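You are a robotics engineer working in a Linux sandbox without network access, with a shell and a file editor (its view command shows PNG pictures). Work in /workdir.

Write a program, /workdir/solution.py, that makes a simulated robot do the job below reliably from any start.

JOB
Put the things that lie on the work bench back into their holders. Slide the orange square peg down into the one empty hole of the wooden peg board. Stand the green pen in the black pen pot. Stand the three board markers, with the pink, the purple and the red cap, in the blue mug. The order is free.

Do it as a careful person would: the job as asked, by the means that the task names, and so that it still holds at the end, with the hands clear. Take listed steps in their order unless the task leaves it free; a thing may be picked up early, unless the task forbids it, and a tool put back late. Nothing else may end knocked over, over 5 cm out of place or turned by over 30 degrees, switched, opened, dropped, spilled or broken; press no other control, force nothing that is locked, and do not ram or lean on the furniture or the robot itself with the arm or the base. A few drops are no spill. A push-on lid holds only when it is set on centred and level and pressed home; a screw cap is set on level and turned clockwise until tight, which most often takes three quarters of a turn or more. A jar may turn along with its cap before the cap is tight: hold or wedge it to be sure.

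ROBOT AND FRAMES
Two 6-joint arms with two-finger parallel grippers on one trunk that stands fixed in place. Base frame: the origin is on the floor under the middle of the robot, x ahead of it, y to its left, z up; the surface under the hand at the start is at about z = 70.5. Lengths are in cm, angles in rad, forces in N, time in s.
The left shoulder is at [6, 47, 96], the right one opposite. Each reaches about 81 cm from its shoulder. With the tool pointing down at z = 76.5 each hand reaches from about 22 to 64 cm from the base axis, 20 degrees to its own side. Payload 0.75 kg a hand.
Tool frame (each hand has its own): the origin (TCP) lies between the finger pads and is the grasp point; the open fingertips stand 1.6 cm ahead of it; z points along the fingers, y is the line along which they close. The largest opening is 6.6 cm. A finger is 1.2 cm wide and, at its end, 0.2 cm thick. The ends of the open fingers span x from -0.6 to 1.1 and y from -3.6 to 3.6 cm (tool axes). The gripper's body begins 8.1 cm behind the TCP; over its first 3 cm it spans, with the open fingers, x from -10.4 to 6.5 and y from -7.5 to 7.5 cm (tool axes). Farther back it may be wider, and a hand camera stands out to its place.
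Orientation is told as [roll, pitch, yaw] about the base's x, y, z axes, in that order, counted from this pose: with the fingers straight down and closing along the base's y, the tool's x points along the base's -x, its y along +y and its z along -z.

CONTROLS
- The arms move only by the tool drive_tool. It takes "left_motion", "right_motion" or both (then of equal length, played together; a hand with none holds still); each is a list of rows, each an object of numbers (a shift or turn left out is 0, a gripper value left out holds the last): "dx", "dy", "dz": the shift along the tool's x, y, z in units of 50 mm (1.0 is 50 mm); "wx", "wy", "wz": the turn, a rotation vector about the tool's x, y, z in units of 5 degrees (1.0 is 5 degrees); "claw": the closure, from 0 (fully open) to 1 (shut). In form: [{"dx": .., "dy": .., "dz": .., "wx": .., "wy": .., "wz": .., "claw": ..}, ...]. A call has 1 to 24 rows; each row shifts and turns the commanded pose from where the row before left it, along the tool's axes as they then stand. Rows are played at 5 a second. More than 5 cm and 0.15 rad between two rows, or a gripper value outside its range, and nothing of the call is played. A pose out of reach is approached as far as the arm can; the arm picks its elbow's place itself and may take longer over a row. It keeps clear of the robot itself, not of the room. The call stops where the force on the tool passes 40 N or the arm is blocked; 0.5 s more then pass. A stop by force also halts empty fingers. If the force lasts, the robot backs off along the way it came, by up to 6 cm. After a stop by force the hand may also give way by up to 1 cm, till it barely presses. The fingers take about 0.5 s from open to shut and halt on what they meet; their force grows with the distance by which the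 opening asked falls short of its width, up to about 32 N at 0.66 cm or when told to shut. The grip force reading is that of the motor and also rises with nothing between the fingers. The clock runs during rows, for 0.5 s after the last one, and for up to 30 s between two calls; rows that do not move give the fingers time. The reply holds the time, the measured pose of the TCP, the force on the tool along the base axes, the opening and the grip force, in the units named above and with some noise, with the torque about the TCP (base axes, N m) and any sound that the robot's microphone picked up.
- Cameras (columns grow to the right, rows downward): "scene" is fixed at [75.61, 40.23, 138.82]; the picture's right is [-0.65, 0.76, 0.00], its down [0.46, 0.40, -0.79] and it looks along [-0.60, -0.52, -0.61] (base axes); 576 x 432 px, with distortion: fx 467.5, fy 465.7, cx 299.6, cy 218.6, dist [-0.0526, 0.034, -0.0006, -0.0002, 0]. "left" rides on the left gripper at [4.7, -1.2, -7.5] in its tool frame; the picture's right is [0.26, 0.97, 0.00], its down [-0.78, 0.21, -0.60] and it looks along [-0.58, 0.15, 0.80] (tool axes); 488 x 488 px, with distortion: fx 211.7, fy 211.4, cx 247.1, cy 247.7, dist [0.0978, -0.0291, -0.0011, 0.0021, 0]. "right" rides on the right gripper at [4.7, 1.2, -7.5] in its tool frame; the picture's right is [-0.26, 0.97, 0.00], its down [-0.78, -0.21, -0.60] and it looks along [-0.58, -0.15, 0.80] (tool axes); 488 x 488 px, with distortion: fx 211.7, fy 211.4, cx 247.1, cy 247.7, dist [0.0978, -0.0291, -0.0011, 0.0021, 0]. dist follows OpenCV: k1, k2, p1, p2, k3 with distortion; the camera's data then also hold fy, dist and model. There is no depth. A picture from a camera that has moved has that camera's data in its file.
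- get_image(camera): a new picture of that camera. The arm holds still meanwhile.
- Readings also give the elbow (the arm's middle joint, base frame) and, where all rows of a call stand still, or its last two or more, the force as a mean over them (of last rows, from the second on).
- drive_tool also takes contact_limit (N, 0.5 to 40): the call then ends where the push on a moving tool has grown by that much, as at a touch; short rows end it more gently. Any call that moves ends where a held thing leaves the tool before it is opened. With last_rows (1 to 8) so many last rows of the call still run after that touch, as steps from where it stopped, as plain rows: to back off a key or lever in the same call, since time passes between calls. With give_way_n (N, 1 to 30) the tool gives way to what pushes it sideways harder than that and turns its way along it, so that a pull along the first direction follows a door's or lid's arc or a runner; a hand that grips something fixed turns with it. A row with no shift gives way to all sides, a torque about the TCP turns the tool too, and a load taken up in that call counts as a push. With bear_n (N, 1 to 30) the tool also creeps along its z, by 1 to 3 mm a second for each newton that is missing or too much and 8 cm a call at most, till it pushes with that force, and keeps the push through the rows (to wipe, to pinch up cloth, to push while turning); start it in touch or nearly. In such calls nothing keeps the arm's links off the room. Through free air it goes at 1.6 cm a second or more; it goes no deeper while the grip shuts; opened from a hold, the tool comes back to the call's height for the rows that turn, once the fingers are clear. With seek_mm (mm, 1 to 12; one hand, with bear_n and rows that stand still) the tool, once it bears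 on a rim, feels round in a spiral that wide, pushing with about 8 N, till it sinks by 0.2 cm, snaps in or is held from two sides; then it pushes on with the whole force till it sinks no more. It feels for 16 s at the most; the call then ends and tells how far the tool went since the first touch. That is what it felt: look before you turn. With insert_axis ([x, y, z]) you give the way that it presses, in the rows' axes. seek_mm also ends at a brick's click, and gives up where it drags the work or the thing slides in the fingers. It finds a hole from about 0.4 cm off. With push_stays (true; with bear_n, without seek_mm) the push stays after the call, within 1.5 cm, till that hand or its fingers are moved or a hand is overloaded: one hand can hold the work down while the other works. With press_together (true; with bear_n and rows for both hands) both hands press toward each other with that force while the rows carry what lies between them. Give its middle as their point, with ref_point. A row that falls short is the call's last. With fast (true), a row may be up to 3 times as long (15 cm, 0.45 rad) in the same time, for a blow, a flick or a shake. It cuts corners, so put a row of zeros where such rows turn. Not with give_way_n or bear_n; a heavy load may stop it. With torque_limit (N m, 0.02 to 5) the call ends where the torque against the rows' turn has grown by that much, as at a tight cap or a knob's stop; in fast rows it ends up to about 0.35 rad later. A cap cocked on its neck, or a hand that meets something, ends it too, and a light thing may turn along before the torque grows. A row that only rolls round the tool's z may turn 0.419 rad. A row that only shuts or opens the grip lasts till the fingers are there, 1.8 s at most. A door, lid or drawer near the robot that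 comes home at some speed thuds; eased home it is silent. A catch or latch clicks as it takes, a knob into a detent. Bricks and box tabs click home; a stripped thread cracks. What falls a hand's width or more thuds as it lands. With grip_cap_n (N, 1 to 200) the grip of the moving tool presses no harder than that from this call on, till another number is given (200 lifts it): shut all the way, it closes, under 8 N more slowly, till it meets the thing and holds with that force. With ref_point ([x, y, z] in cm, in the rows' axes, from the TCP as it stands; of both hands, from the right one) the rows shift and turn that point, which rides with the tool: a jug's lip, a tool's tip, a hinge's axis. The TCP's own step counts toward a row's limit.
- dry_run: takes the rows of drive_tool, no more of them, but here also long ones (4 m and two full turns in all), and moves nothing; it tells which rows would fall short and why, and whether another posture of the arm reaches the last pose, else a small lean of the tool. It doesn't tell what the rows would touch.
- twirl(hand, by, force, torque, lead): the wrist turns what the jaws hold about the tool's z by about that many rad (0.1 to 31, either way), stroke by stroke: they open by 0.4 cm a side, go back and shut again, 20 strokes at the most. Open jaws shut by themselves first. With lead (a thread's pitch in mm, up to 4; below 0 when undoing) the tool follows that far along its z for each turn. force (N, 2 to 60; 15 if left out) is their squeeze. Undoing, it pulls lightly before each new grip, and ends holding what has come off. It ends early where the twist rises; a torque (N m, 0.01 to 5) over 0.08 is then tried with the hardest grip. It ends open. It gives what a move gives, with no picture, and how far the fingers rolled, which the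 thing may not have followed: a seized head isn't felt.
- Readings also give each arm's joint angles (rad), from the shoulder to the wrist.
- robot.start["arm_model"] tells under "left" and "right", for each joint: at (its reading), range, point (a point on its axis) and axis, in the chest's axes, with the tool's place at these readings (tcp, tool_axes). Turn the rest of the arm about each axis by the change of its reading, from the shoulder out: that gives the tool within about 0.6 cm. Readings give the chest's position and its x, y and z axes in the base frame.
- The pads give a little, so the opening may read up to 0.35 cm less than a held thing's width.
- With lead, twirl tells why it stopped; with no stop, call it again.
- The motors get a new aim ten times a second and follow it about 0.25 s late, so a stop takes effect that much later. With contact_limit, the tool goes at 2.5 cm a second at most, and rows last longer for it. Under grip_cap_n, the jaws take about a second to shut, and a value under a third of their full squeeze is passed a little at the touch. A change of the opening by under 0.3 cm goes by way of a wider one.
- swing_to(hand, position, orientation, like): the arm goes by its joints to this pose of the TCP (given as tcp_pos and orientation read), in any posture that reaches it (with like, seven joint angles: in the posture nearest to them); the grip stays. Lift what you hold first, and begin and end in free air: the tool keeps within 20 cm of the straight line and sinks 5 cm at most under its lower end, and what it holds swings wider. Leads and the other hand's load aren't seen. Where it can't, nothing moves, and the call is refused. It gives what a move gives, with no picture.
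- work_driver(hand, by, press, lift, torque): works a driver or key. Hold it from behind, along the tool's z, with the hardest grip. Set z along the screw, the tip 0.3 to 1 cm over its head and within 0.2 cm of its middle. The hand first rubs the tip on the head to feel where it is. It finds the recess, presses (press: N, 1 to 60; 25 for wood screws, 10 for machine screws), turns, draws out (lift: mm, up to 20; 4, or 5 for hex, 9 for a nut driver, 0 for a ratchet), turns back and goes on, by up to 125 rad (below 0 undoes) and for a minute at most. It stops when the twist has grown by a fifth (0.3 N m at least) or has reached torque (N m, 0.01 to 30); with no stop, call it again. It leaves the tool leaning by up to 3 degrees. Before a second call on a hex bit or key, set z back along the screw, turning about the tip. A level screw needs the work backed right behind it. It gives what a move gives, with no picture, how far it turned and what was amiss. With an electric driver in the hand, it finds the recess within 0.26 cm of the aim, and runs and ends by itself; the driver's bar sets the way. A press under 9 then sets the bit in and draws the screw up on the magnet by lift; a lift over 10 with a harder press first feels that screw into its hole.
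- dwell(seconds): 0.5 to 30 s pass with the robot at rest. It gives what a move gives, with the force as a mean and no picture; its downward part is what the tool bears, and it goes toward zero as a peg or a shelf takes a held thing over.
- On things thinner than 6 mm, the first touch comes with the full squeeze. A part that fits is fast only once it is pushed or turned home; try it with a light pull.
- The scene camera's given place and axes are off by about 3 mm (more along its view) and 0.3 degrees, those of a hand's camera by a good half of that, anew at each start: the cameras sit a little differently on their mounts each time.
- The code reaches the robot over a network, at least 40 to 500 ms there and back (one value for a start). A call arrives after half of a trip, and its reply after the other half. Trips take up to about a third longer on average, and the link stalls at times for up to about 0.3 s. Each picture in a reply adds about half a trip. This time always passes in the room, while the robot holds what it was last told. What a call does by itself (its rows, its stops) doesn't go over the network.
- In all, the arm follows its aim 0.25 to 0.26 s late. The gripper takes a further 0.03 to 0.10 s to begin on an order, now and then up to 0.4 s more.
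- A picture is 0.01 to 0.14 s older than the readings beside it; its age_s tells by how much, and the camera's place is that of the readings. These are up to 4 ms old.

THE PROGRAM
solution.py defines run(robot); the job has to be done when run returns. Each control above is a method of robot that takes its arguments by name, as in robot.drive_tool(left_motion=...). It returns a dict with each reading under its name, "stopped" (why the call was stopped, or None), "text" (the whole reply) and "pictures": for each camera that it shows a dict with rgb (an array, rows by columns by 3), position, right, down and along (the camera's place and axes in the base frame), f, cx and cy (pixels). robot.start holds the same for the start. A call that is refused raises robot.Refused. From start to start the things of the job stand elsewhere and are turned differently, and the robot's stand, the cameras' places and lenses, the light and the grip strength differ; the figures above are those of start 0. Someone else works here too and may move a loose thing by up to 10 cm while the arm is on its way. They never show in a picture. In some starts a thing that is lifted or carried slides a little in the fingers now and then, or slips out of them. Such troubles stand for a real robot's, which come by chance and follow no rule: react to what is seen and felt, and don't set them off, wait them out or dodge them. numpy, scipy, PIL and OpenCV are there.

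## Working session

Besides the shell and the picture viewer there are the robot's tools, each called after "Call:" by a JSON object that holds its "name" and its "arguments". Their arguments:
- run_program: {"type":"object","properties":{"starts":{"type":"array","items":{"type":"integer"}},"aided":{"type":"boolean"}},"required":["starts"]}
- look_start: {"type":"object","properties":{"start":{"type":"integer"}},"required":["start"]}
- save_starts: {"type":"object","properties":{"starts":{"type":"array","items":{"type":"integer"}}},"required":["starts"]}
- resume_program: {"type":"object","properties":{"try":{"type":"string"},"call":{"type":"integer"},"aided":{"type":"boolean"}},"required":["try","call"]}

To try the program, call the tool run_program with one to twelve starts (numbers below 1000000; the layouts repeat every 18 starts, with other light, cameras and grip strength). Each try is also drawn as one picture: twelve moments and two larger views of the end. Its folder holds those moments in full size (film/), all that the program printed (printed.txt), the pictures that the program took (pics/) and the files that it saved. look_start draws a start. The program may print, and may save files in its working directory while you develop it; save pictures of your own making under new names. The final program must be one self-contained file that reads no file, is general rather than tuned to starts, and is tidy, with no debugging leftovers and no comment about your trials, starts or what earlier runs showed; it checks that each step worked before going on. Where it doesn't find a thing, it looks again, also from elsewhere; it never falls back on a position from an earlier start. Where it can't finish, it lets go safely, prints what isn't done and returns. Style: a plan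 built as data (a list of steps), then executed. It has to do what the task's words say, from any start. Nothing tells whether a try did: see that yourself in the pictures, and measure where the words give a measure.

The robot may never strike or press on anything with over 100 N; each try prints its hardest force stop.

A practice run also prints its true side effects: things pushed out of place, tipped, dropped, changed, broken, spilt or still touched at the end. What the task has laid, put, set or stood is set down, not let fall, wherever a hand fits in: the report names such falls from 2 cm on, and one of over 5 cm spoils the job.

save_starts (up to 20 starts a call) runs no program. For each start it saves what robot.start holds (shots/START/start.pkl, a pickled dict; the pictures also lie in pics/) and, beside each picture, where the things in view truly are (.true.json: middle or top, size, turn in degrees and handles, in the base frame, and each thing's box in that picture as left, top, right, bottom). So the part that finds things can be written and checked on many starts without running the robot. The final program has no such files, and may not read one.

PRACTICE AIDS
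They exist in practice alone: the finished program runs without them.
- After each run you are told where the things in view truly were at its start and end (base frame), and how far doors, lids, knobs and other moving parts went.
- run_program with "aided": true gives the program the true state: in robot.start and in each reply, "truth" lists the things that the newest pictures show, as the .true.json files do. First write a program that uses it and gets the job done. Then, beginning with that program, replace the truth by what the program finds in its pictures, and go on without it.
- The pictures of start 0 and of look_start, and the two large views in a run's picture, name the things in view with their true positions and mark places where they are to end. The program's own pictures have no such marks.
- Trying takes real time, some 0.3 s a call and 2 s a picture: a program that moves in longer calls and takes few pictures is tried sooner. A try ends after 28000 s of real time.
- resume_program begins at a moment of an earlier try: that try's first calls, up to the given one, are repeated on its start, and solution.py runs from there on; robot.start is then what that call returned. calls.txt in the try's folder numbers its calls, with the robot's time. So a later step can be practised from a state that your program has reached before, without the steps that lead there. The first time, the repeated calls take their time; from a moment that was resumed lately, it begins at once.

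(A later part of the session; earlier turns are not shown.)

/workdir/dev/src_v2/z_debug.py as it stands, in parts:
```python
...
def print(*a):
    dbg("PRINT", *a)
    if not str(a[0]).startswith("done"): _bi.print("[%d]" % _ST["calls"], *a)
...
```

```bash
cd /workdir; cat > dev/strip.py <<'EOF'
import sys,glob,cv2,numpy as np,os
rows=[]
for spec in sys.argv[1:]:
    run,lo,hi=spec.split(':');d=glob.glob(f'/workdir/runs/{run}')[0]
    t={int(l.split()[0]):l.split()[1] for l in open(d+'/calls.txt')}
    fs=[f for f in sorted(glob.glob(d+'/pics/*_scene.png')) if float(lo)<=float(t.get(int(os.path.basename(f)[:3]),0))<=float(hi)][:4]
    ims=[]
    for f in fs:
        im=cv2.resize(cv2.imread(f),(480,360));n=int(os.path.basename(f)[:3]);cv2.putText(im,f'{run[-3:]} call {n} t={t.get(n,0)}',(4,16),0,0.55,(255,255,255),2);ims.append(im)
    ims+=[np.zeros((360,480,3),np.uint8)]*(4-len(ims));rows.append(np.hstack(ims))
cv2.imwrite('/workdir/dev/a.png',np.vstack(rows))
EOF
for s in 410 411 415 417; do echo $s; python - <<EOF
import glob,os
d='runs/027_start$s';t={int(l.split()[0]):l.split()[1] for l in open(d+'/calls.txt')}
print([t.get(int(os.path.basename(f)[:3]),0) for f in sorted(glob.glob(d+'/pics/*_scene.png'))])
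EOF
done; python dev/strip.py 027_start410:40:125 027_start415:40:125 027_start411:480:580 027_start417:480:560
```

```text
410
[0, '3.9', '54.7', '107.3', '107.6', '142.4', '144.2', '158.9', '201.1', '244.0', '256.0', '283.0', '306.1', '361.8', '363.8', '372.3', '411.5', '440.4', '452.0', '454.1', '464.2', '504.4', '546.8', '556.8', '558.9', '569.0', '617.9', '656.2', '669.4', '671.4', '690.1', '742.0', 0, 0, 0, 0, 0, 0]
411
[0, '3.6', '50.9', '84.5', '86.8', '96.1', '132.4', '144.6', '195.2', '196.6', '222.8', '274.9', '294.8', '304.0', '306.9', '333.2', '361.8', '399.2', '408.2', '445.7', '479.4', '488.3', '490.1', '500.4', '543.7', '575.3', '582.6', '584.0', '599.0', '617.9', '627.5', 0, 0, 0, 0]
415
[0, '3.5', '55.3', '96.4', '103.5', '124.7', '157.1', '195.1', '209.9', '210.6', '223.2', '246.2', '261.9', '324.1', '324.4', '342.6', '381.2', '409.4', '418.2', '420.0', '428.8', '460.4', '500.7', '509.5', '511.3', '520.1', '565.9', '605.5', '614.4', '616.1', '630.8', 0, 0, 0, 0]
417
[0, '3.6', '50.5', '90.5', '94.0', '118.5', '144.9', '159.0', '205.1', '210.9', '233.6', '279.0', '300.0', '319.4', '320.1', '342.9', '384.1', '393.8', '437.7', '446.8', '448.7', '459.6', '498.9', '537.0', '547.1', '548.5', '559.5', '590.0', '597.3', '608.8', 0, 0, 0, 0, 0, 0]
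```

View /workdir/dev/a.png

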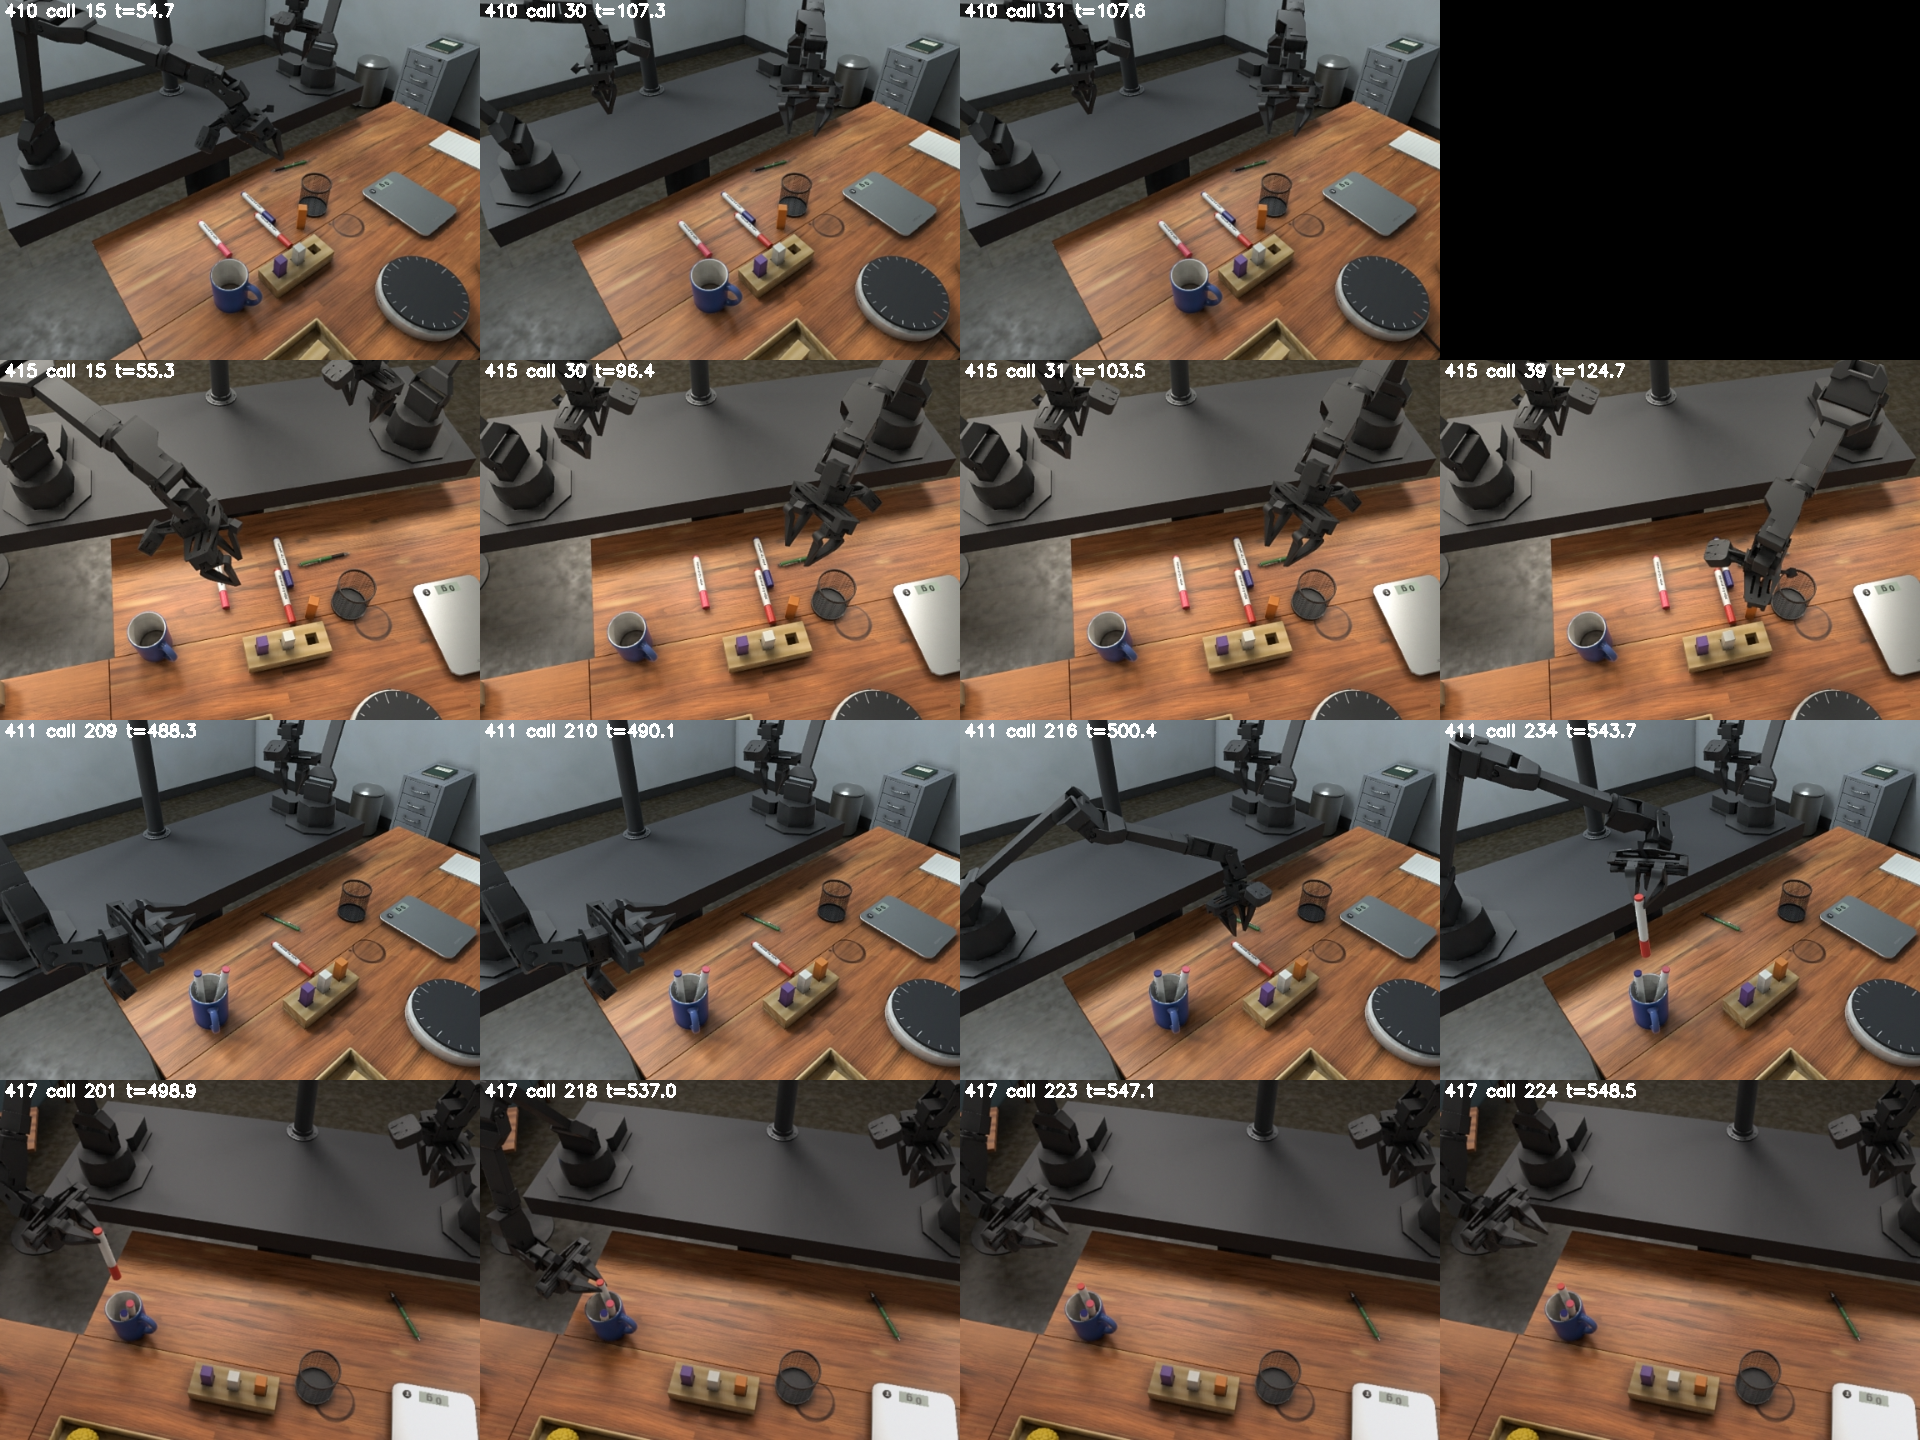

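```bash
cd /workdir; cat > dev/strip.py <<'EOF'
import sys,glob,cv2,numpy as np,os
rows=[]
for spec in sys.argv[1:]:
    run,idx=spec.split(':');d=glob.glob(f'/workdir/runs/{run}')[0]
    fs=sorted(glob.glob(d+'/pics/*_scene.png'));ims=[]
    for i in map(int,idx.split(',')):
        im=cv2.resize(cv2.imread(fs[i]),(480,360));cv2.putText(im,f'{run[-3:]} {os.path.basename(fs[i])[:3]}',(4,16),0,0.55,(255,255,255),2);ims.append(im)
    ims+=[np.zeros((360,480,3),np.uint8)]*(4-len(ims));rows.append(np.hstack(ims))
cv2.imwrite('/workdir/dev/a.png',np.vstack(rows))
EOF
python dev/strip.py 027_start410:4,5,6,7 027_start415:5,6,7,8 027_start411:27,28,29,30 027_start417:26,27,28,29
```

```text
(no output)
```

View /workdir/dev/a.png

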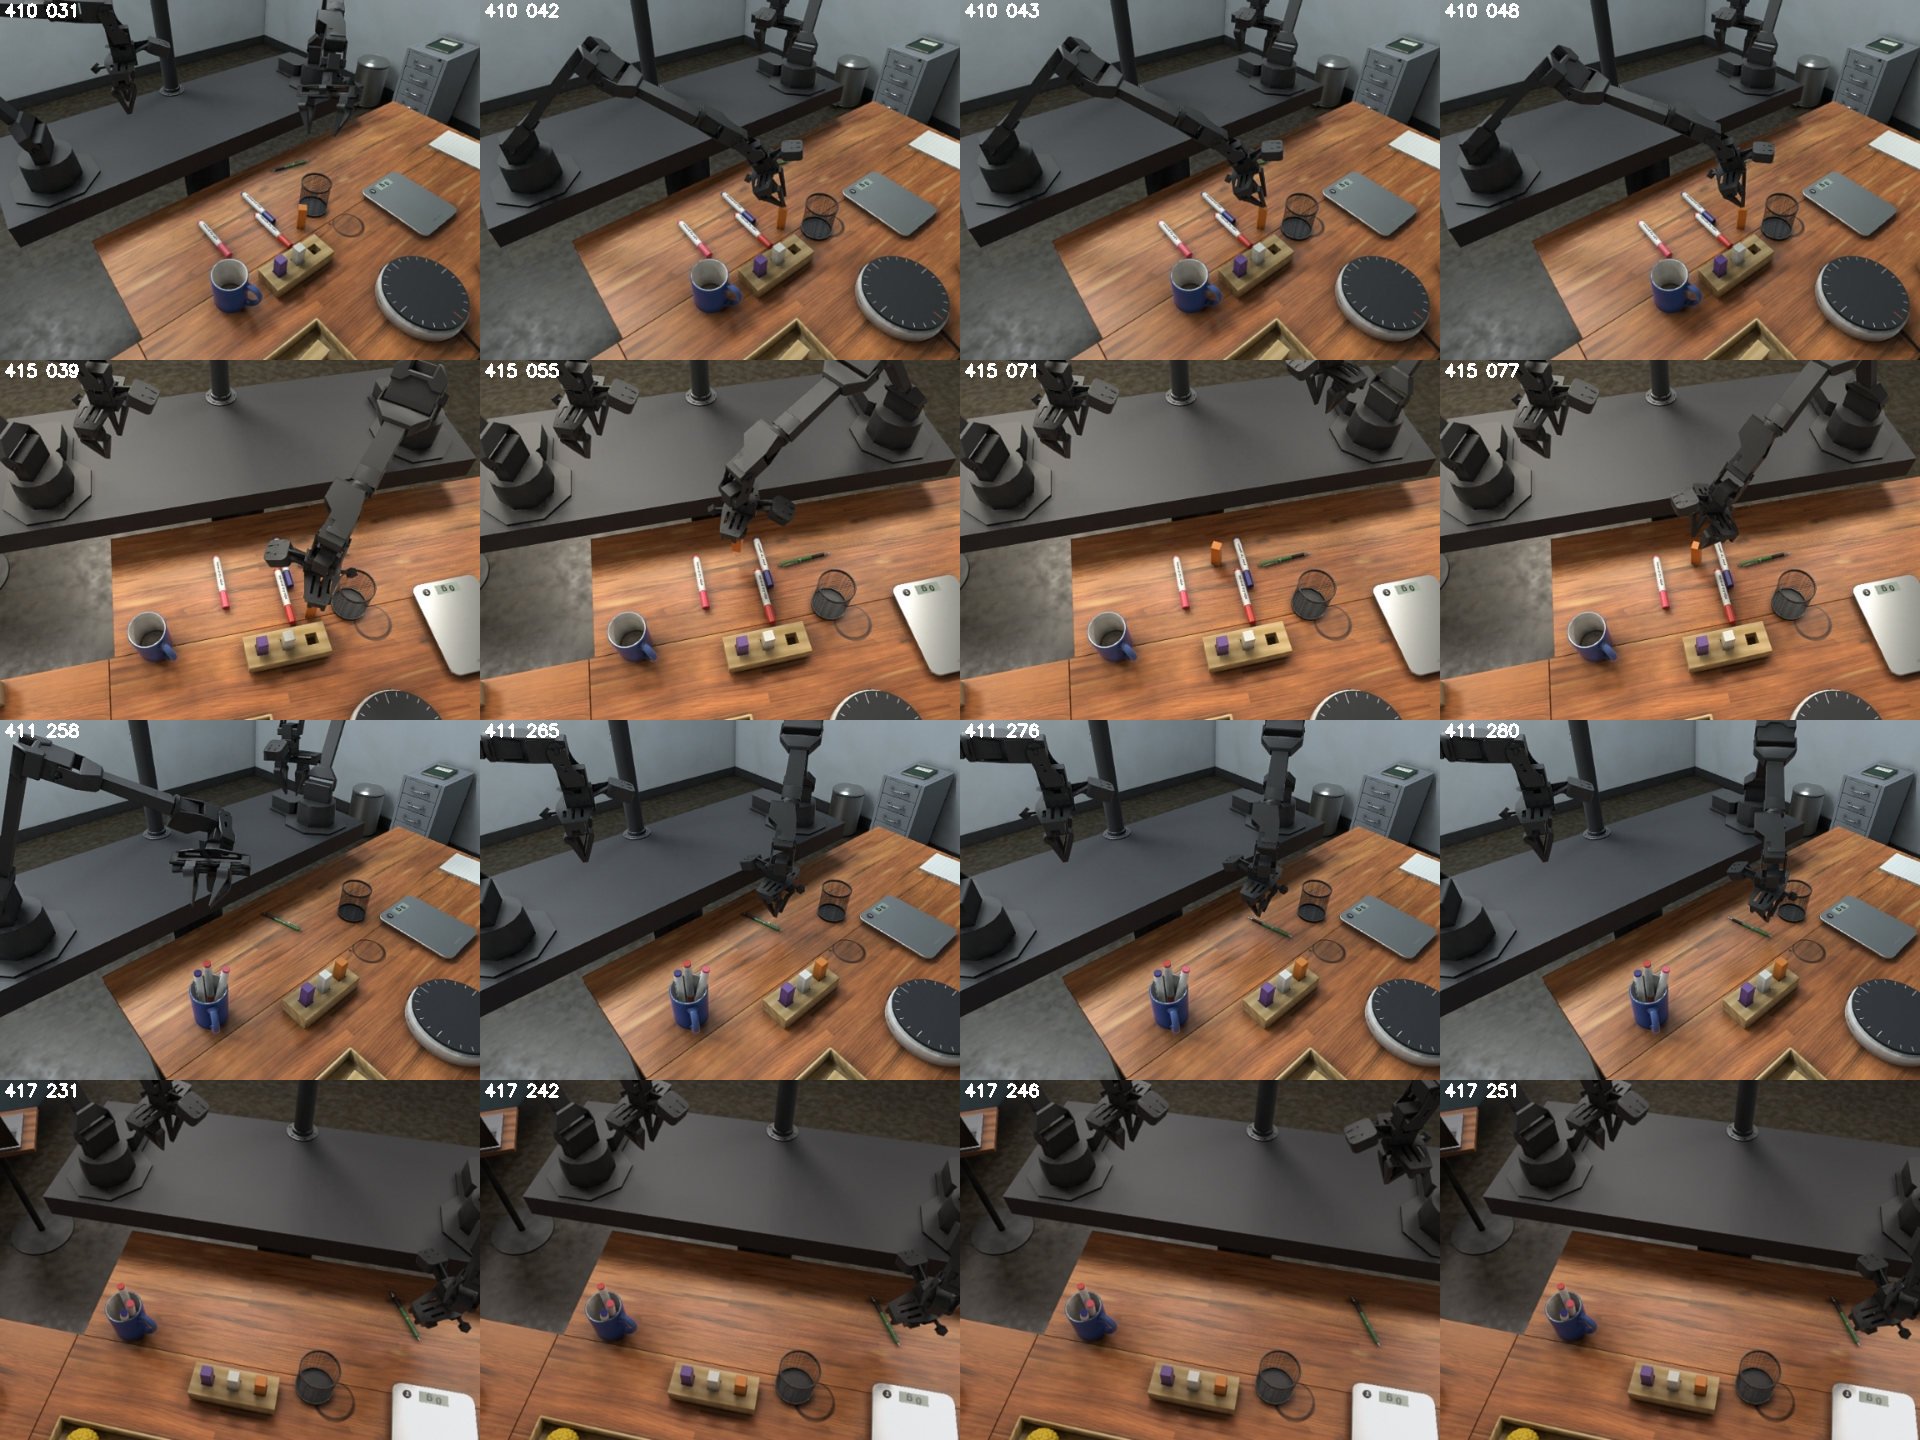

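Call:
{"name": "run_program", "arguments": {"starts": [1000,1001,1002,1003,1004,1005,1006,1007,1008,1009,1010,1011], "aided": false}}

```text
start 1000: the program ran to its end; ended at 560 s after 245 calls; force stops 0; side effects: none; picture: runs/028_start1000/film.png
truly, at the start (base frame, cm): square peg middle [36.8, -10.2, 74.2], turned -139.0 degrees; left peg hole top [52.0, -3.5, 71.3], turned -90.0 degrees; pen middle [32.5, 29.0, 71.0], turned -128.0 degrees; pen pot middle [50.3, 7.3, 75.4], turned -69.0 degrees; board marker middle [31.9, -20.1, 71.4], turned -90.0 degrees; mug middle [40.9, -36.1, 75.2], turned -137.0 degrees; board marker middle [29.6, -4.1, 71.4], turned -90.0 degrees; board marker middle [38.6, -6.1, 71.4], turned -90.0 degrees; marker cap middle [37.8, -20.1, 71.4], turned -90.0 degrees; marker cap middle [35.5, -4.1, 71.4], turned -90.0 degrees; square peg middle [52.0, -14.5, 75.0], turned -90.0 degrees; square peg middle [52.0, -9.0, 75.0], turned -90.0 degrees; marker cap middle [44.5, -6.1, 71.4], turned -90.0 degrees; peg board middle [52.0, -9.0, 72.2], turned -90.0 degrees; kitchen scale tare button middle [46.4, 26.5, 72.4], slid to -0.0 (shut 0.0, open 0.2)
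truly, at the end (base frame, cm): square peg middle [51.7, -3.6, 75.0], turned 91.0 degrees; left peg hole top [51.7, -3.6, 71.3], turned -89.0 degrees; pen middle [52.8, 7.1, 77.9], turned -180.0 degrees; pen pot middle [50.3, 7.3, 75.4], turned -69.0 degrees; board marker middle [43.3, -37.2, 79.2], turned 29.0 degrees; mug middle [40.9, -36.1, 75.2], turned -137.0 degrees; board marker middle [43.8, -35.5, 78.5], turned 72.0 degrees; board marker middle [40.7, -35.7, 79.2], turned 66.0 degrees; kitchen scale tare button middle [46.4, 26.5, 72.4], slid to -0.0 (shut 0.0, open 0.2)
truly, parts that move: kitchen scale tare button slides from 0 (shut) to 2 (open) mm: -0 at the start, -0 to -0 on the way, -0 at the end; dial turns from 0 (shut) to 355 (open) degrees: 0 at the start, 0 to 0 on the way, 0 at the end
trouble: the left arm stopped: stopped in row 10 (left hand): the held thing left the tool; the commanded pose is now the measured one
done: orange peg into the peg board
done: pink marker into the blue mug
done: purple marker into the blue mug
done: red marker into the blue mug
done: green pen into the pen pot

start 1001: the program ran to its end; ended at 593 s after 252 calls; force stops 0; side effects: none; picture: runs/028_start1001/film.png
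truly, at the start (base frame, cm): square peg middle [37.2, -12.4, 74.2], turned 78.0 degrees; left peg hole top [52.0, -3.5, 71.3], turned -90.0 degrees; pen middle [32.0, 8.7, 71.0], turned 158.0 degrees; pen pot middle [53.5, 12.2, 75.4], turned -54.0 degrees; board marker middle [31.9, -20.1, 71.4], turned -90.0 degrees; mug middle [41.8, -33.0, 75.2], turned -94.0 degrees; board marker middle [29.6, -4.1, 71.4], turned -90.0 degrees; board marker middle [38.6, -6.1, 71.4], turned -90.0 degrees; marker cap middle [35.5, -4.1, 71.4], turned -90.0 degrees; marker cap middle [44.5, -6.1, 71.4], turned -90.0 degrees; square peg middle [52.0, -9.0, 75.0], turned -90.0 degrees; peg board middle [52.0, -9.0, 72.2], turned -90.0 degrees; kitchen scale tare button middle [46.4, 26.5, 72.4], slid to -0.0 (shut 0.0, open 0.2); square peg middle [52.0, -14.5, 75.0], turned -90.0 degrees; marker cap middle [37.8, -20.1, 71.4], turned -90.0 degrees; kitchen scale middle [55.0, 32.0, 71.4], turned -90.0 degrees
truly, at the end (base frame, cm): square peg middle [51.9, -3.5, 75.0], turned 91.0 degrees; left peg hole top [52.0, -3.5, 71.3], turned -90.0 degrees; pen middle [56.1, 12.6, 77.8], turned -174.0 degrees; pen pot middle [53.5, 12.2, 75.4], turned -54.0 degrees; board marker middle [43.2, -33.3, 79.2], turned 30.0 degrees; mug middle [41.8, -33.0, 75.2], turned -94.0 degrees; board marker middle [41.1, -29.5, 79.2], turned 46.0 degrees; board marker middle [40.3, -31.2, 79.2], turned 134.0 degrees; marker cap middle [41.1, -29.5, 73.3], turned 46.0 degrees; kitchen scale tare button middle [46.4, 26.5, 72.4], slid to -0.0 (shut 0.0, open 0.2)
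truly, parts that move: kitchen scale tare button slides from 0 (shut) to 2 (open) mm: -0 at the start, -0 to -0 on the way, -0 at the end; dial turns from 0 (shut) to 355 (open) degrees: 0 at the start, 0 to 0 on the way, 0 at the end
done: orange peg into the peg board
done: pink marker into the blue mug
done: purple marker into the blue mug
done: red marker into the blue mug
done: green pen into the pen pot

start 1002: the program ran to its end; ended at 629 s after 243 calls; force stops 0; side effects: none; picture: runs/028_start1002/film.png
truly, at the start (base frame, cm): square peg middle [48.4, 15.6, 74.2], turned -149.0 degrees; left peg hole top [57.0, 6.5, 71.3], turned -90.0 degrees; pen middle [38.0, 17.6, 71.0], turned 179.0 degrees; pen pot middle [51.6, 24.9, 75.4], turned 6.0 degrees; board marker middle [36.9, -10.1, 71.4], turned -90.0 degrees; mug middle [48.6, -26.3, 75.2], turned 119.0 degrees; board marker middle [34.7, 5.9, 71.4], turned -90.0 degrees; board marker middle [43.7, 3.9, 71.4], turned -90.0 degrees; marker cap middle [42.8, -10.1, 71.4], turned -90.0 degrees; marker cap middle [40.5, 5.9, 71.4], turned -90.0 degrees; marker cap middle [49.5, 3.9, 71.4], turned -90.0 degrees; kitchen scale tare button middle [51.4, 36.5, 72.4], slid to -0.0 (shut 0.0, open 0.2); square peg middle [57.0, -4.5, 75.0], turned -90.0 degrees; square peg middle [57.0, 1.0, 75.0], turned -90.0 degrees; peg board middle [57.0, 1.0, 72.2], turned -90.0 degrees; kitchen scale middle [60.0, 42.0, 71.4], turned -90.0 degrees
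truly, at the end (base frame, cm): square peg middle [56.9, 6.5, 75.0], turned 179.0 degrees; left peg hole top [57.0, 6.5, 71.3], turned -90.0 degrees; pen middle [53.1, 22.7, 77.9], turned 125.0 degrees; pen pot middle [51.6, 24.9, 75.4], turned 6.0 degrees; board marker middle [50.8, -29.9, 79.2], turned 21.0 degrees; mug middle [48.6, -26.3, 75.2], turned 119.0 degrees; board marker middle [48.7, -26.2, 79.2], turned 75.0 degrees; board marker middle [48.2, -28.7, 79.2], turned 146.0 degrees; marker cap middle [48.2, -28.7, 73.3], turned 146.0 degrees
truly, parts that move: kitchen scale tare button slides from 0 (shut) to 2 (open) mm: -0 at the start, -0 to -0 on the way, -0 at the end; dial turns from 0 (shut) to 355 (open) degrees: 0 at the start, 0 to 0 on the way, 0 at the end
done: orange peg into the peg board
done: pink marker into the blue mug
done: purple marker into the blue mug
done: red marker into the blue mug
done: green pen into the pen pot

start 1003: the program ran to its end; ended at 796 s after 292 calls; force stops 0; side effects: none; picture: runs/028_start1003/film.png
truly, at the start (base frame, cm): square peg middle [42.4, -3.0, 74.2], turned 18.0 degrees; left peg hole top [57.0, 6.5, 71.3], turned -90.0 degrees; pen middle [26.5, 15.9, 71.0], turned -36.0 degrees; pen pot middle [53.0, 18.7, 75.4], turned 151.0 degrees; board marker middle [36.9, -10.1, 71.4], turned -90.0 degrees; mug middle [49.9, -24.0, 75.2], turned -33.0 degrees; board marker middle [34.6, 5.9, 71.4], turned -90.0 degrees; board marker middle [43.6, 3.9, 71.4], turned -90.0 degrees; marker cap middle [40.5, 5.9, 71.4], turned -90.0 degrees; marker cap middle [42.8, -10.1, 71.4], turned -90.0 degrees; marker cap middle [49.5, 3.9, 71.4], turned -90.0 degrees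; kitchen scale tare button middle [51.4, 36.5, 72.4], slid to -0.0 (shut 0.0, open 0.2)
truly, at the end (base frame, cm): square peg middle [56.8, 6.4, 75.0], turned 89.0 degrees; left peg hole top [56.9, 6.4, 71.3], turned -90.0 degrees; pen middle [54.4, 16.4, 77.9], turned 123.0 degrees; pen pot middle [53.0, 18.7, 75.4], turned 151.0 degrees; board marker middle [49.9, -21.0, 79.2], turned 137.0 degrees; mug middle [49.9, -24.0, 75.2], turned -33.0 degrees; board marker middle [47.5, -24.5, 79.2], turned 133.0 degrees; board marker middle [46.7, -22.2, 79.2], turned 57.0 degrees
truly, parts that move: kitchen scale tare button slides from 0 (shut) to 2 (open) mm: -0 at the start, -0 to -0 on the way, -0 at the end
trouble: the left arm stopped: stopped in row 11 (left hand): the held thing left the tool; the commanded pose is now the measured one
done: orange peg into the peg board
done: pink marker into the blue mug
done: purple marker into the blue mug
done: red marker into the blue mug
done: green pen into the pen pot

start 1004: the program ran to its end; ended at 701 s after 280 calls; force stops 0; side effects: none; picture: runs/028_start1004/film.png
truly, at the start (base frame, cm): square peg middle [47.6, 1.1, 74.2], turned 137.0 degrees; left peg hole top [57.0, -3.5, 71.3], turned -90.0 degrees; pen middle [26.5, 16.0, 71.0], turned -103.0 degrees; pen pot middle [44.4, 8.8, 75.4], turned 91.0 degrees; board marker middle [36.9, -20.1, 71.4], turned -90.0 degrees; mug middle [55.8, -25.4, 75.2], turned 26.0 degrees; board marker middle [34.6, -4.1, 71.4], turned -90.0 degrees; board marker middle [43.6, -6.1, 71.4], turned -90.0 degrees; marker cap middle [42.8, -20.1, 71.4], turned -90.0 degrees; square peg middle [57.0, -14.5, 75.0], turned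 -90.0 degrees; marker cap middle [40.5, -4.1, 71.4], turned -90.0 degrees; square peg middle [57.0, -9.0, 75.0], turned -90.0 degrees; marker cap middle [49.5, -6.1, 71.4], turned -90.0 degrees; peg board middle [57.0, -9.0, 72.2], turned -90.0 degrees
truly, at the end (base frame, cm): square peg middle [56.9, -3.5, 75.0], turned 90.0 degrees; left peg hole top [57.0, -3.5, 71.3], turned -90.0 degrees; pen middle [47.0, 8.9, 77.8], turned -177.0 degrees; pen pot middle [44.4, 8.8, 75.4], turned 91.0 degrees; board marker middle [56.7, -26.1, 79.2], turned 91.0 degrees; mug middle [55.8, -25.4, 75.2], turned 26.0 degrees; board marker middle [52.7, -27.0, 79.2], turned 136.0 degrees; board marker middle [53.3, -24.6, 79.2], turned 168.0 degrees
truly, parts that move: kitchen scale tare button slides from 0 (shut) to 2 (open) mm: -0 at the start, -0 to -0 on the way, -0 at the end
trouble: the green pen is not where it was
done: orange peg into the peg board
done: pink marker into the blue mug
done: purple marker into the blue mug
done: red marker into the blue mug
done: green pen into the pen pot

start 1005: the program ran to its end; ended at 766 s after 293 calls; force stops 0; side effects: none; picture: runs/028_start1005/film.png
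truly, at the start (base frame, cm): square peg middle [43.6, 10.8, 74.2], turned -2.0 degrees; left peg hole top [52.0, 6.5, 71.3], turned -90.0 degrees; pen middle [27.1, 11.8, 71.0], turned -165.0 degrees; pen pot middle [37.6, 30.4, 75.4], turned -108.0 degrees; board marker middle [31.9, -10.1, 71.4], turned -90.0 degrees; mug middle [41.5, -22.0, 75.2], turned -25.0 degrees; board marker middle [29.7, 5.9, 71.4], turned -90.0 degrees; board marker middle [38.7, 3.9, 71.4], turned -90.0 degrees; marker cap middle [37.8, -10.1, 71.4], turned -90.0 degrees; kitchen scale tare button middle [46.4, 36.5, 72.4], slid to -0.0 (shut 0.0, open 0.2); marker cap middle [35.5, 5.9, 71.4], turned -90.0 degrees; square peg middle [52.0, -4.5, 75.0], turned -90.0 degrees; square peg middle [52.0, 1.0, 75.0], turned -90.0 degrees; marker cap middle [44.5, 3.9, 71.4], turned -90.0 degrees; kitchen scale middle [55.0, 42.0, 71.4], turned -90.0 degrees; peg board middle [52.0, 1.0, 72.2], turned -90.0 degrees
truly, at the end (base frame, cm): square peg middle [52.0, 6.6, 75.0], turned -1.0 degrees; left peg hole top [52.0, 6.5, 71.3], turned -90.0 degrees; pen middle [36.9, 30.3, 76.8], turned 52.0 degrees; pen pot middle [37.6, 30.4, 75.4], turned -108.0 degrees; board marker middle [41.2, -19.0, 79.2], turned 149.0 degrees; mug middle [41.5, -22.0, 75.2], turned -25.0 degrees; board marker middle [39.2, -22.8, 79.2], turned 180.0 degrees; board marker middle [38.4, -20.1, 79.2], turned 45.0 degrees; marker cap middle [38.4, -20.1, 73.3], turned 45.0 degrees; marker cap middle [40.6, -20.0, 73.4], turned 149.0 degrees
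truly, parts that move: kitchen scale tare button slides from 0 (shut) to 2 (open) mm: -0 at the start, -0 to -0 on the way, -0 at the end
done: orange peg into the peg board
done: pink marker into the blue mug
done: purple marker into the blue mug
done: red marker into the blue mug
done: green pen into the pen pot

start 1006: the program ran to its end; ended at 617 s after 246 calls; force stops 0; side effects: none; picture: runs/028_start1006/film.png
truly, at the start (base frame, cm): square peg middle [50.6, 14.2, 74.2], turned 130.0 degrees; left peg hole top [57.0, 6.5, 71.3], turned -90.0 degrees; pen middle [26.6, 18.9, 71.0], turned 118.0 degrees; pen pot middle [59.4, 27.1, 75.4], turned 100.0 degrees; board marker middle [36.9, -10.1, 71.4], turned -90.0 degrees; mug middle [52.6, -21.2, 75.2], turned 114.0 degrees; board marker middle [34.7, 5.9, 71.4], turned -90.0 degrees; board marker middle [43.7, 3.9, 71.4], turned -90.0 degrees; marker cap middle [40.5, 5.9, 71.4], turned -90.0 degrees; marker cap middle [49.5, 3.9, 71.4], turned -90.0 degrees; kitchen scale tare button middle [51.4, 36.5, 72.4], slid to -0.0 (shut 0.0, open 0.2); marker cap middle [42.8, -10.1, 71.4], turned -90.0 degrees; square peg middle [57.0, 1.0, 75.0], turned -90.0 degrees; peg board middle [57.0, 1.0, 72.2], turned -90.0 degrees; square peg middle [57.0, -4.5, 75.0], turned -90.0 degrees; kitchen scale middle [60.0, 42.0, 71.4], turned -90.0 degrees
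truly, at the end (base frame, cm): square peg middle [56.8, 6.4, 75.0], turned 90.0 degrees; left peg hole top [56.9, 6.5, 71.3], turned -90.0 degrees; pen middle [60.3, 29.3, 77.8], turned -90.0 degrees; pen pot middle [59.4, 27.1, 75.4], turned 100.0 degrees; board marker middle [54.5, -20.6, 79.2], turned 150.0 degrees; mug middle [52.6, -21.2, 75.2], turned 114.0 degrees; board marker middle [52.6, -24.4, 79.2], turned -167.0 degrees; board marker middle [51.8, -21.8, 79.2], turned 59.0 degrees
truly, parts that move: kitchen scale tare button slides from 0 (shut) to 2 (open) mm: -0 at the start, -0 to -0 on the way, -0 at the end
done: orange peg into the peg board
done: pink marker into the blue mug
done: purple marker into the blue mug
done: red marker into the blue mug
done: green pen into the pen pot

start 1007: the program ran to its end; ended at 629 s after 260 calls; force stops 0; side effects: none; picture: runs/028_start1007/film.png
truly, at the start (base frame, cm): square peg middle [51.7, 13.2, 74.2], turned 157.0 degrees; left peg hole top [62.0, 11.5, 71.3], turned -90.0 degrees; pen middle [27.6, 23.0, 71.0], turned -85.0 degrees; pen pot middle [51.4, 23.5, 75.4], turned -119.0 degrees; board marker middle [41.9, -5.1, 71.4], turned -90.0 degrees; mug middle [50.4, -14.8, 75.2], turned 91.0 degrees; board marker middle [39.6, 10.9, 71.4], turned -90.0 degrees; board marker middle [48.6, 8.9, 71.4], turned -90.0 degrees; marker cap middle [47.8, -5.1, 71.4], turned -90.0 degrees; marker cap middle [45.5, 10.9, 71.4], turned -90.0 degrees; square peg middle [62.0, 0.5, 75.0], turned -90.0 degrees; marker cap middle [54.5, 8.9, 71.4], turned -90.0 degrees; square peg middle [62.0, 6.0, 75.0], turned -90.0 degrees; peg board middle [62.0, 6.0, 72.2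], turned -90.0 degrees
truly, at the end (base frame, cm): square peg middle [61.9, 11.4, 75.0], turned 178.0 degrees; left peg hole top [61.8, 11.5, 71.3], turned -89.0 degrees; pen middle [52.9, 21.2, 77.9], turned 124.0 degrees; pen pot middle [51.4, 23.5, 75.4], turned -119.0 degrees; board marker middle [52.1, -14.7, 79.2], turned 148.0 degrees; mug middle [50.4, -14.8, 75.2], turned 91.0 degrees; board marker middle [50.1, -14.4, 78.8], turned 40.0 degrees; board marker middle [48.5, -16.7, 78.6], turned 47.0 degrees
truly, parts that move: kitchen scale tare button slides from 0 (shut) to 2 (open) mm: -0 at the start, -0 to -0 on the way, -0 at the end
done: orange peg into the peg board
done: pink marker into the blue mug
done: purple marker into the blue mug
done: red marker into the blue mug
done: green pen into the pen pot

start 1008: the program ran to its end; ended at 592 s after 243 calls; force stops 0; side effects: none; picture: runs/028_start1008/film.png
truly, at the start (base frame, cm): square peg middle [41.6, -5.1, 74.2], turned -45.0 degrees; left peg hole top [52.0, 1.5, 71.3], turned -90.0 degrees; pen middle [30.3, 14.4, 71.0], turned -96.0 degrees; pen pot middle [41.0, 15.5, 75.4], turned -115.0 degrees; board marker middle [31.9, -15.1, 71.4], turned -90.0 degrees; mug middle [33.7, -24.0, 75.2], turned -15.0 degrees; board marker middle [29.6, 0.9, 71.4], turned -90.0 degrees; board marker middle [38.6, -1.1, 71.4], turned -90.0 degrees; square peg middle [52.0, -9.5, 75.0], turned -90.0 degrees; marker cap middle [37.8, -15.1, 71.4], turned -90.0 degrees; square peg middle [52.0, -4.0, 75.0], turned -90.0 degrees; marker cap middle [35.5, 0.9, 71.4], turned -90.0 degrees; peg board middle [52.0, -4.0, 72.2], turned -90.0 degrees; knobbly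 ball middle [69.7, -29.6, 74.2]; marker cap middle [44.5, -1.1, 71.4], turned -90.0 degrees; kitchen scale tare button middle [46.4, 31.5, 72.4], slid to -0.0 (shut 0.0, open 0.2)
truly, at the end (base frame, cm): square peg middle [51.7, 1.8, 75.0], turned -91.0 degrees; left peg hole top [51.8, 1.7, 71.3], turned -90.0 degrees; pen middle [43.5, 15.6, 77.9], turned 0.0 degrees; pen pot middle [41.0, 15.5, 75.4], turned -115.0 degrees; board marker middle [32.1, -21.5, 77.5], turned 45.0 degrees; mug middle [33.7, -24.0, 75.2], turned -15.0 degrees; board marker middle [29.8, -23.1, 78.8], turned -134.0 degrees; board marker middle [34.0, -23.4, 79.2], turned -164.0 degrees; marker cap middle [32.6, -20.1, 83.1], turned 45.0 degrees; marker cap middle [34.0, -23.4, 73.3], turned -164.0 degrees
truly, parts that move: kitchen scale tare button slides from 0 (shut) to 2 (open) mm: -0 at the start, -0 to -0 on the way, -0 at the end
done: orange peg into the peg board
done: pink marker into the blue mug
done: purple marker into the blue mug
done: red marker into the blue mug
done: green pen into the pen pot

start 1009: the program ran to its end; ended at 850 s after 317 calls; force stops 0; side effects: none; picture: runs/028_start1009/film.png
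truly, at the start (base frame, cm): square peg middle [45.2, 8.5, 74.2], turned 62.0 degrees; left peg hole top [52.0, 6.5, 71.3], turned -90.0 degrees; pen middle [31.8, 16.2, 71.0], turned 93.0 degrees; pen pot middle [44.7, 18.0, 75.4], turned 111.0 degrees; board marker middle [31.9, -10.1, 71.4], turned -90.0 degrees; mug middle [46.6, -25.8, 75.2], turned 38.0 degrees; board marker middle [29.6, 5.9, 71.4], turned -90.0 degrees; board marker middle [38.6, 3.9, 71.4], turned -90.0 degrees; marker cap middle [37.8, -10.1, 71.4], turned -90.0 degrees; marker cap middle [35.5, 5.9, 71.4], turned -90.0 degrees; square peg middle [52.0, -4.5, 75.0], turned -90.0 degrees; square peg middle [52.0, 1.0, 75.0], turned -90.0 degrees; marker cap middle [44.5, 3.9, 71.4], turned -90.0 degrees; peg board middle [52.0, 1.0, 72.2], turned -90.0 degrees; kitchen scale tare button middle [46.4, 36.5, 72.4], slid to -0.0 (shut 0.0, open 0.2)
truly, at the end (base frame, cm): square peg middle [51.9, 6.6, 75.0], turned 0.0 degrees; left peg hole top [52.0, 6.5, 71.3], turned -90.0 degrees; pen middle [43.5, 15.7, 77.9], turned 69.0 degrees; pen pot middle [44.7, 18.0, 75.4], turned 111.0 degrees; board marker middle [46.5, -24.8, 79.2], turned 152.0 degrees; mug middle [46.6, -25.8, 75.2], turned 38.0 degrees; board marker middle [44.5, -28.4, 79.2], turned 136.0 degrees; board marker middle [43.8, -25.9, 79.2], turned 29.0 degrees
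truly, parts that move: kitchen scale tare button slides from 0 (shut) to 2 (open) mm: -0 at the start, -0 to -0 on the way, -0 at the end
trouble: the planned grip does not suit the orange peg
done: orange peg into the peg board
done: pink marker into the blue mug
done: purple marker into the blue mug
done: red marker into the blue mug
done: green pen into the pen pot

start 1010: the program ran to its end; ended at 818 s after 327 calls; force stops 0; side effects: none; picture: runs/028_start1010/film.png
truly, at the start (base frame, cm): square peg middle [49.9, 17.9, 74.2], turned 22.0 degrees; left peg hole top [57.0, 16.5, 71.3], turned -90.0 degrees; pen middle [25.8, 27.9, 71.0], turned -13.0 degrees; pen pot middle [44.2, 26.4, 75.4], turned 123.0 degrees; board marker middle [36.9, -0.1, 71.4], turned -90.0 degrees; mug middle [47.4, -17.8, 75.2], turned -165.0 degrees; board marker middle [34.7, 15.9, 71.4], turned -90.0 degrees; board marker middle [43.7, 13.9, 71.4], turned -90.0 degrees; marker cap middle [42.8, -0.1, 71.4], turned -90.0 degrees; square peg middle [57.0, 5.5, 75.0], turned -90.0 degrees; marker cap middle [40.5, 15.9, 71.4], turned -90.0 degrees; square peg middle [57.0, 11.0, 75.0], turned -90.0 degrees; marker cap middle [49.5, 13.9, 71.4], turned -90.0 degrees; peg board middle [57.0, 11.0, 72.2], turned -90.0 degrees; kitchen scale tare button middle [51.4, 46.5, 72.4], slid to -0.0 (shut 0.0, open 0.2)
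truly, at the end (base frame, cm): square peg middle [57.0, 16.6, 75.0], turned -1.0 degrees; left peg hole top [57.1, 16.5, 71.3], turned -90.0 degrees; pen middle [45.5, 24.2, 77.8], turned -59.0 degrees; pen pot middle [44.2, 26.4, 75.4], turned 123.0 degrees; board marker middle [48.2, -15.0, 79.2], turned -166.0 degrees; mug middle [47.4, -17.8, 75.2], turned -165.0 degrees; board marker middle [50.0, -18.9, 79.2], turned -143.0 degrees; board marker middle [47.7, -18.1, 79.2], turned 75.0 degrees
truly, parts that move: kitchen scale tare button slides from 0 (shut) to 2 (open) mm: -0 at the start, -0 to -0 on the way, -0 at the end
done: orange peg into the peg board
done: pink marker into the blue mug
done: purple marker into the blue mug
done: red marker into the blue mug
done: green pen into the pen pot

start 1011: the program ran to its end; ended at 640 s after 267 calls; force stops 0; side effects: none; picture: runs/028_start1011/film.png
truly, at the start (base frame, cm): square peg middle [31.3, 6.6, 74.2], turned 106.0 degrees; left peg hole top [52.0, 1.5, 71.3], turned -90.0 degrees; pen middle [26.4, 31.6, 71.0], turned -152.0 degrees; pen pot middle [47.8, 12.4, 75.4], turned -169.0 degrees; board marker middle [31.9, -15.1, 71.4], turned -90.0 degrees; mug middle [42.3, -28.7, 75.2], turned 77.0 degrees; board marker middle [29.6, 0.9, 71.4], turned -90.0 degrees; board marker middle [38.6, -1.1, 71.4], turned -90.0 degrees; marker cap middle [37.8, -15.1, 71.4], turned -90.0 degrees; marker cap middle [35.5, 0.9, 71.4], turned -90.0 degrees; square peg middle [52.0, -9.5, 75.0], turned -90.0 degrees; square peg middle [52.0, -4.0, 75.0], turned -90.0 degrees; marker cap middle [44.5, -1.1, 71.4], turned -90.0 degrees; peg board middle [52.0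, -4.0, 72.2], turned -90.0 degrees; kitchen scale tare button middle [46.4, 31.5, 72.4], slid to -0.0 (shut 0.0, open 0.2); kitchen scale middle [55.0, 37.0, 71.4], turned -90.0 degrees
truly, at the end (base frame, cm): square peg middle [51.9, 1.6, 75.0], turned -90.0 degrees; left peg hole top [52.0, 1.5, 71.3], turned -90.0 degrees; pen middle [46.4, 10.8, 77.6], turned 21.0 degrees; pen pot middle [47.8, 12.4, 75.4], turned -169.0 degrees; board marker middle [42.9, -32.6, 79.2], turned 28.0 degrees; mug middle [42.3, -28.7, 75.2], turned 77.0 degrees; board marker middle [41.1, -28.7, 79.2], turned 44.0 degrees; board marker middle [40.4, -31.1, 79.2], turned 151.0 degrees; marker cap middle [41.1, -28.7, 73.3], turned 44.0 degrees; kitchen scale tare button middle [46.4, 31.5, 72.4], slid to -0.0 (shut 0.0, open 0.2)
truly, parts that move: kitchen scale tare button slides from 0 (shut) to 2 (open) mm: -0 at the start, -0 to -0 on the way, -0 at the end; dial turns from 0 (shut) to 355 (open) degrees: 0 at the start, 0 to 0 on the way, 0 at the end
done: orange peg into the peg board
done: pink marker into the blue mug
done: purple marker into the blue mug
done: red marker into the blue mug
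done: green pen into the pen pot
```

```bash
cd /workdir; for s in 1000 1003 1004; do ls runs/028_start$s/pics/*_scene.png | xargs -n1 basename | cut -c1-3 | tr '\n' ' '; echo; done; python - <<'EOF'
import glob,cv2,numpy as np,os
rows=[]
for s in (1000,1003,1004):
    fs=sorted(glob.glob(f'/workdir/runs/028_start{s}/pics/*_scene.png'))[-13:-3]
    ims=[]
    for f in fs:
        im=cv2.resize(cv2.imread(f),(384,288));cv2.putText(im,f'{s} {os.path.basename(f)[:3]}',(4,16),0,0.55,(255,255,255),2);ims.append(im)
    rows+=[np.hstack(ims[:5]),np.hstack(ims[5:])]
cv2.imwrite('/workdir/dev/a.png',np.vstack(rows))
EOF
```

```text
000 003 015 030 031 035 043 059 071 091 092 098 112 125 130 131 137 149 166 171 172 177 189 206 211 212 219 231 235 240 254 265 270 274 
000 003 015 030 031 040 056 069 086 102 103 108 114 130 143 148 149 156 176 194 199 200 207 228 245 250 251 258 271 277 293 305 310 314 315 319 323 
000 003 015 030 031 042 056 072 079 093 102 124 125 130 135 149 162 167 168 174 191 208 213 214 220 233 250 255 256 264 265 269 282 294 299 302 303 307 
```

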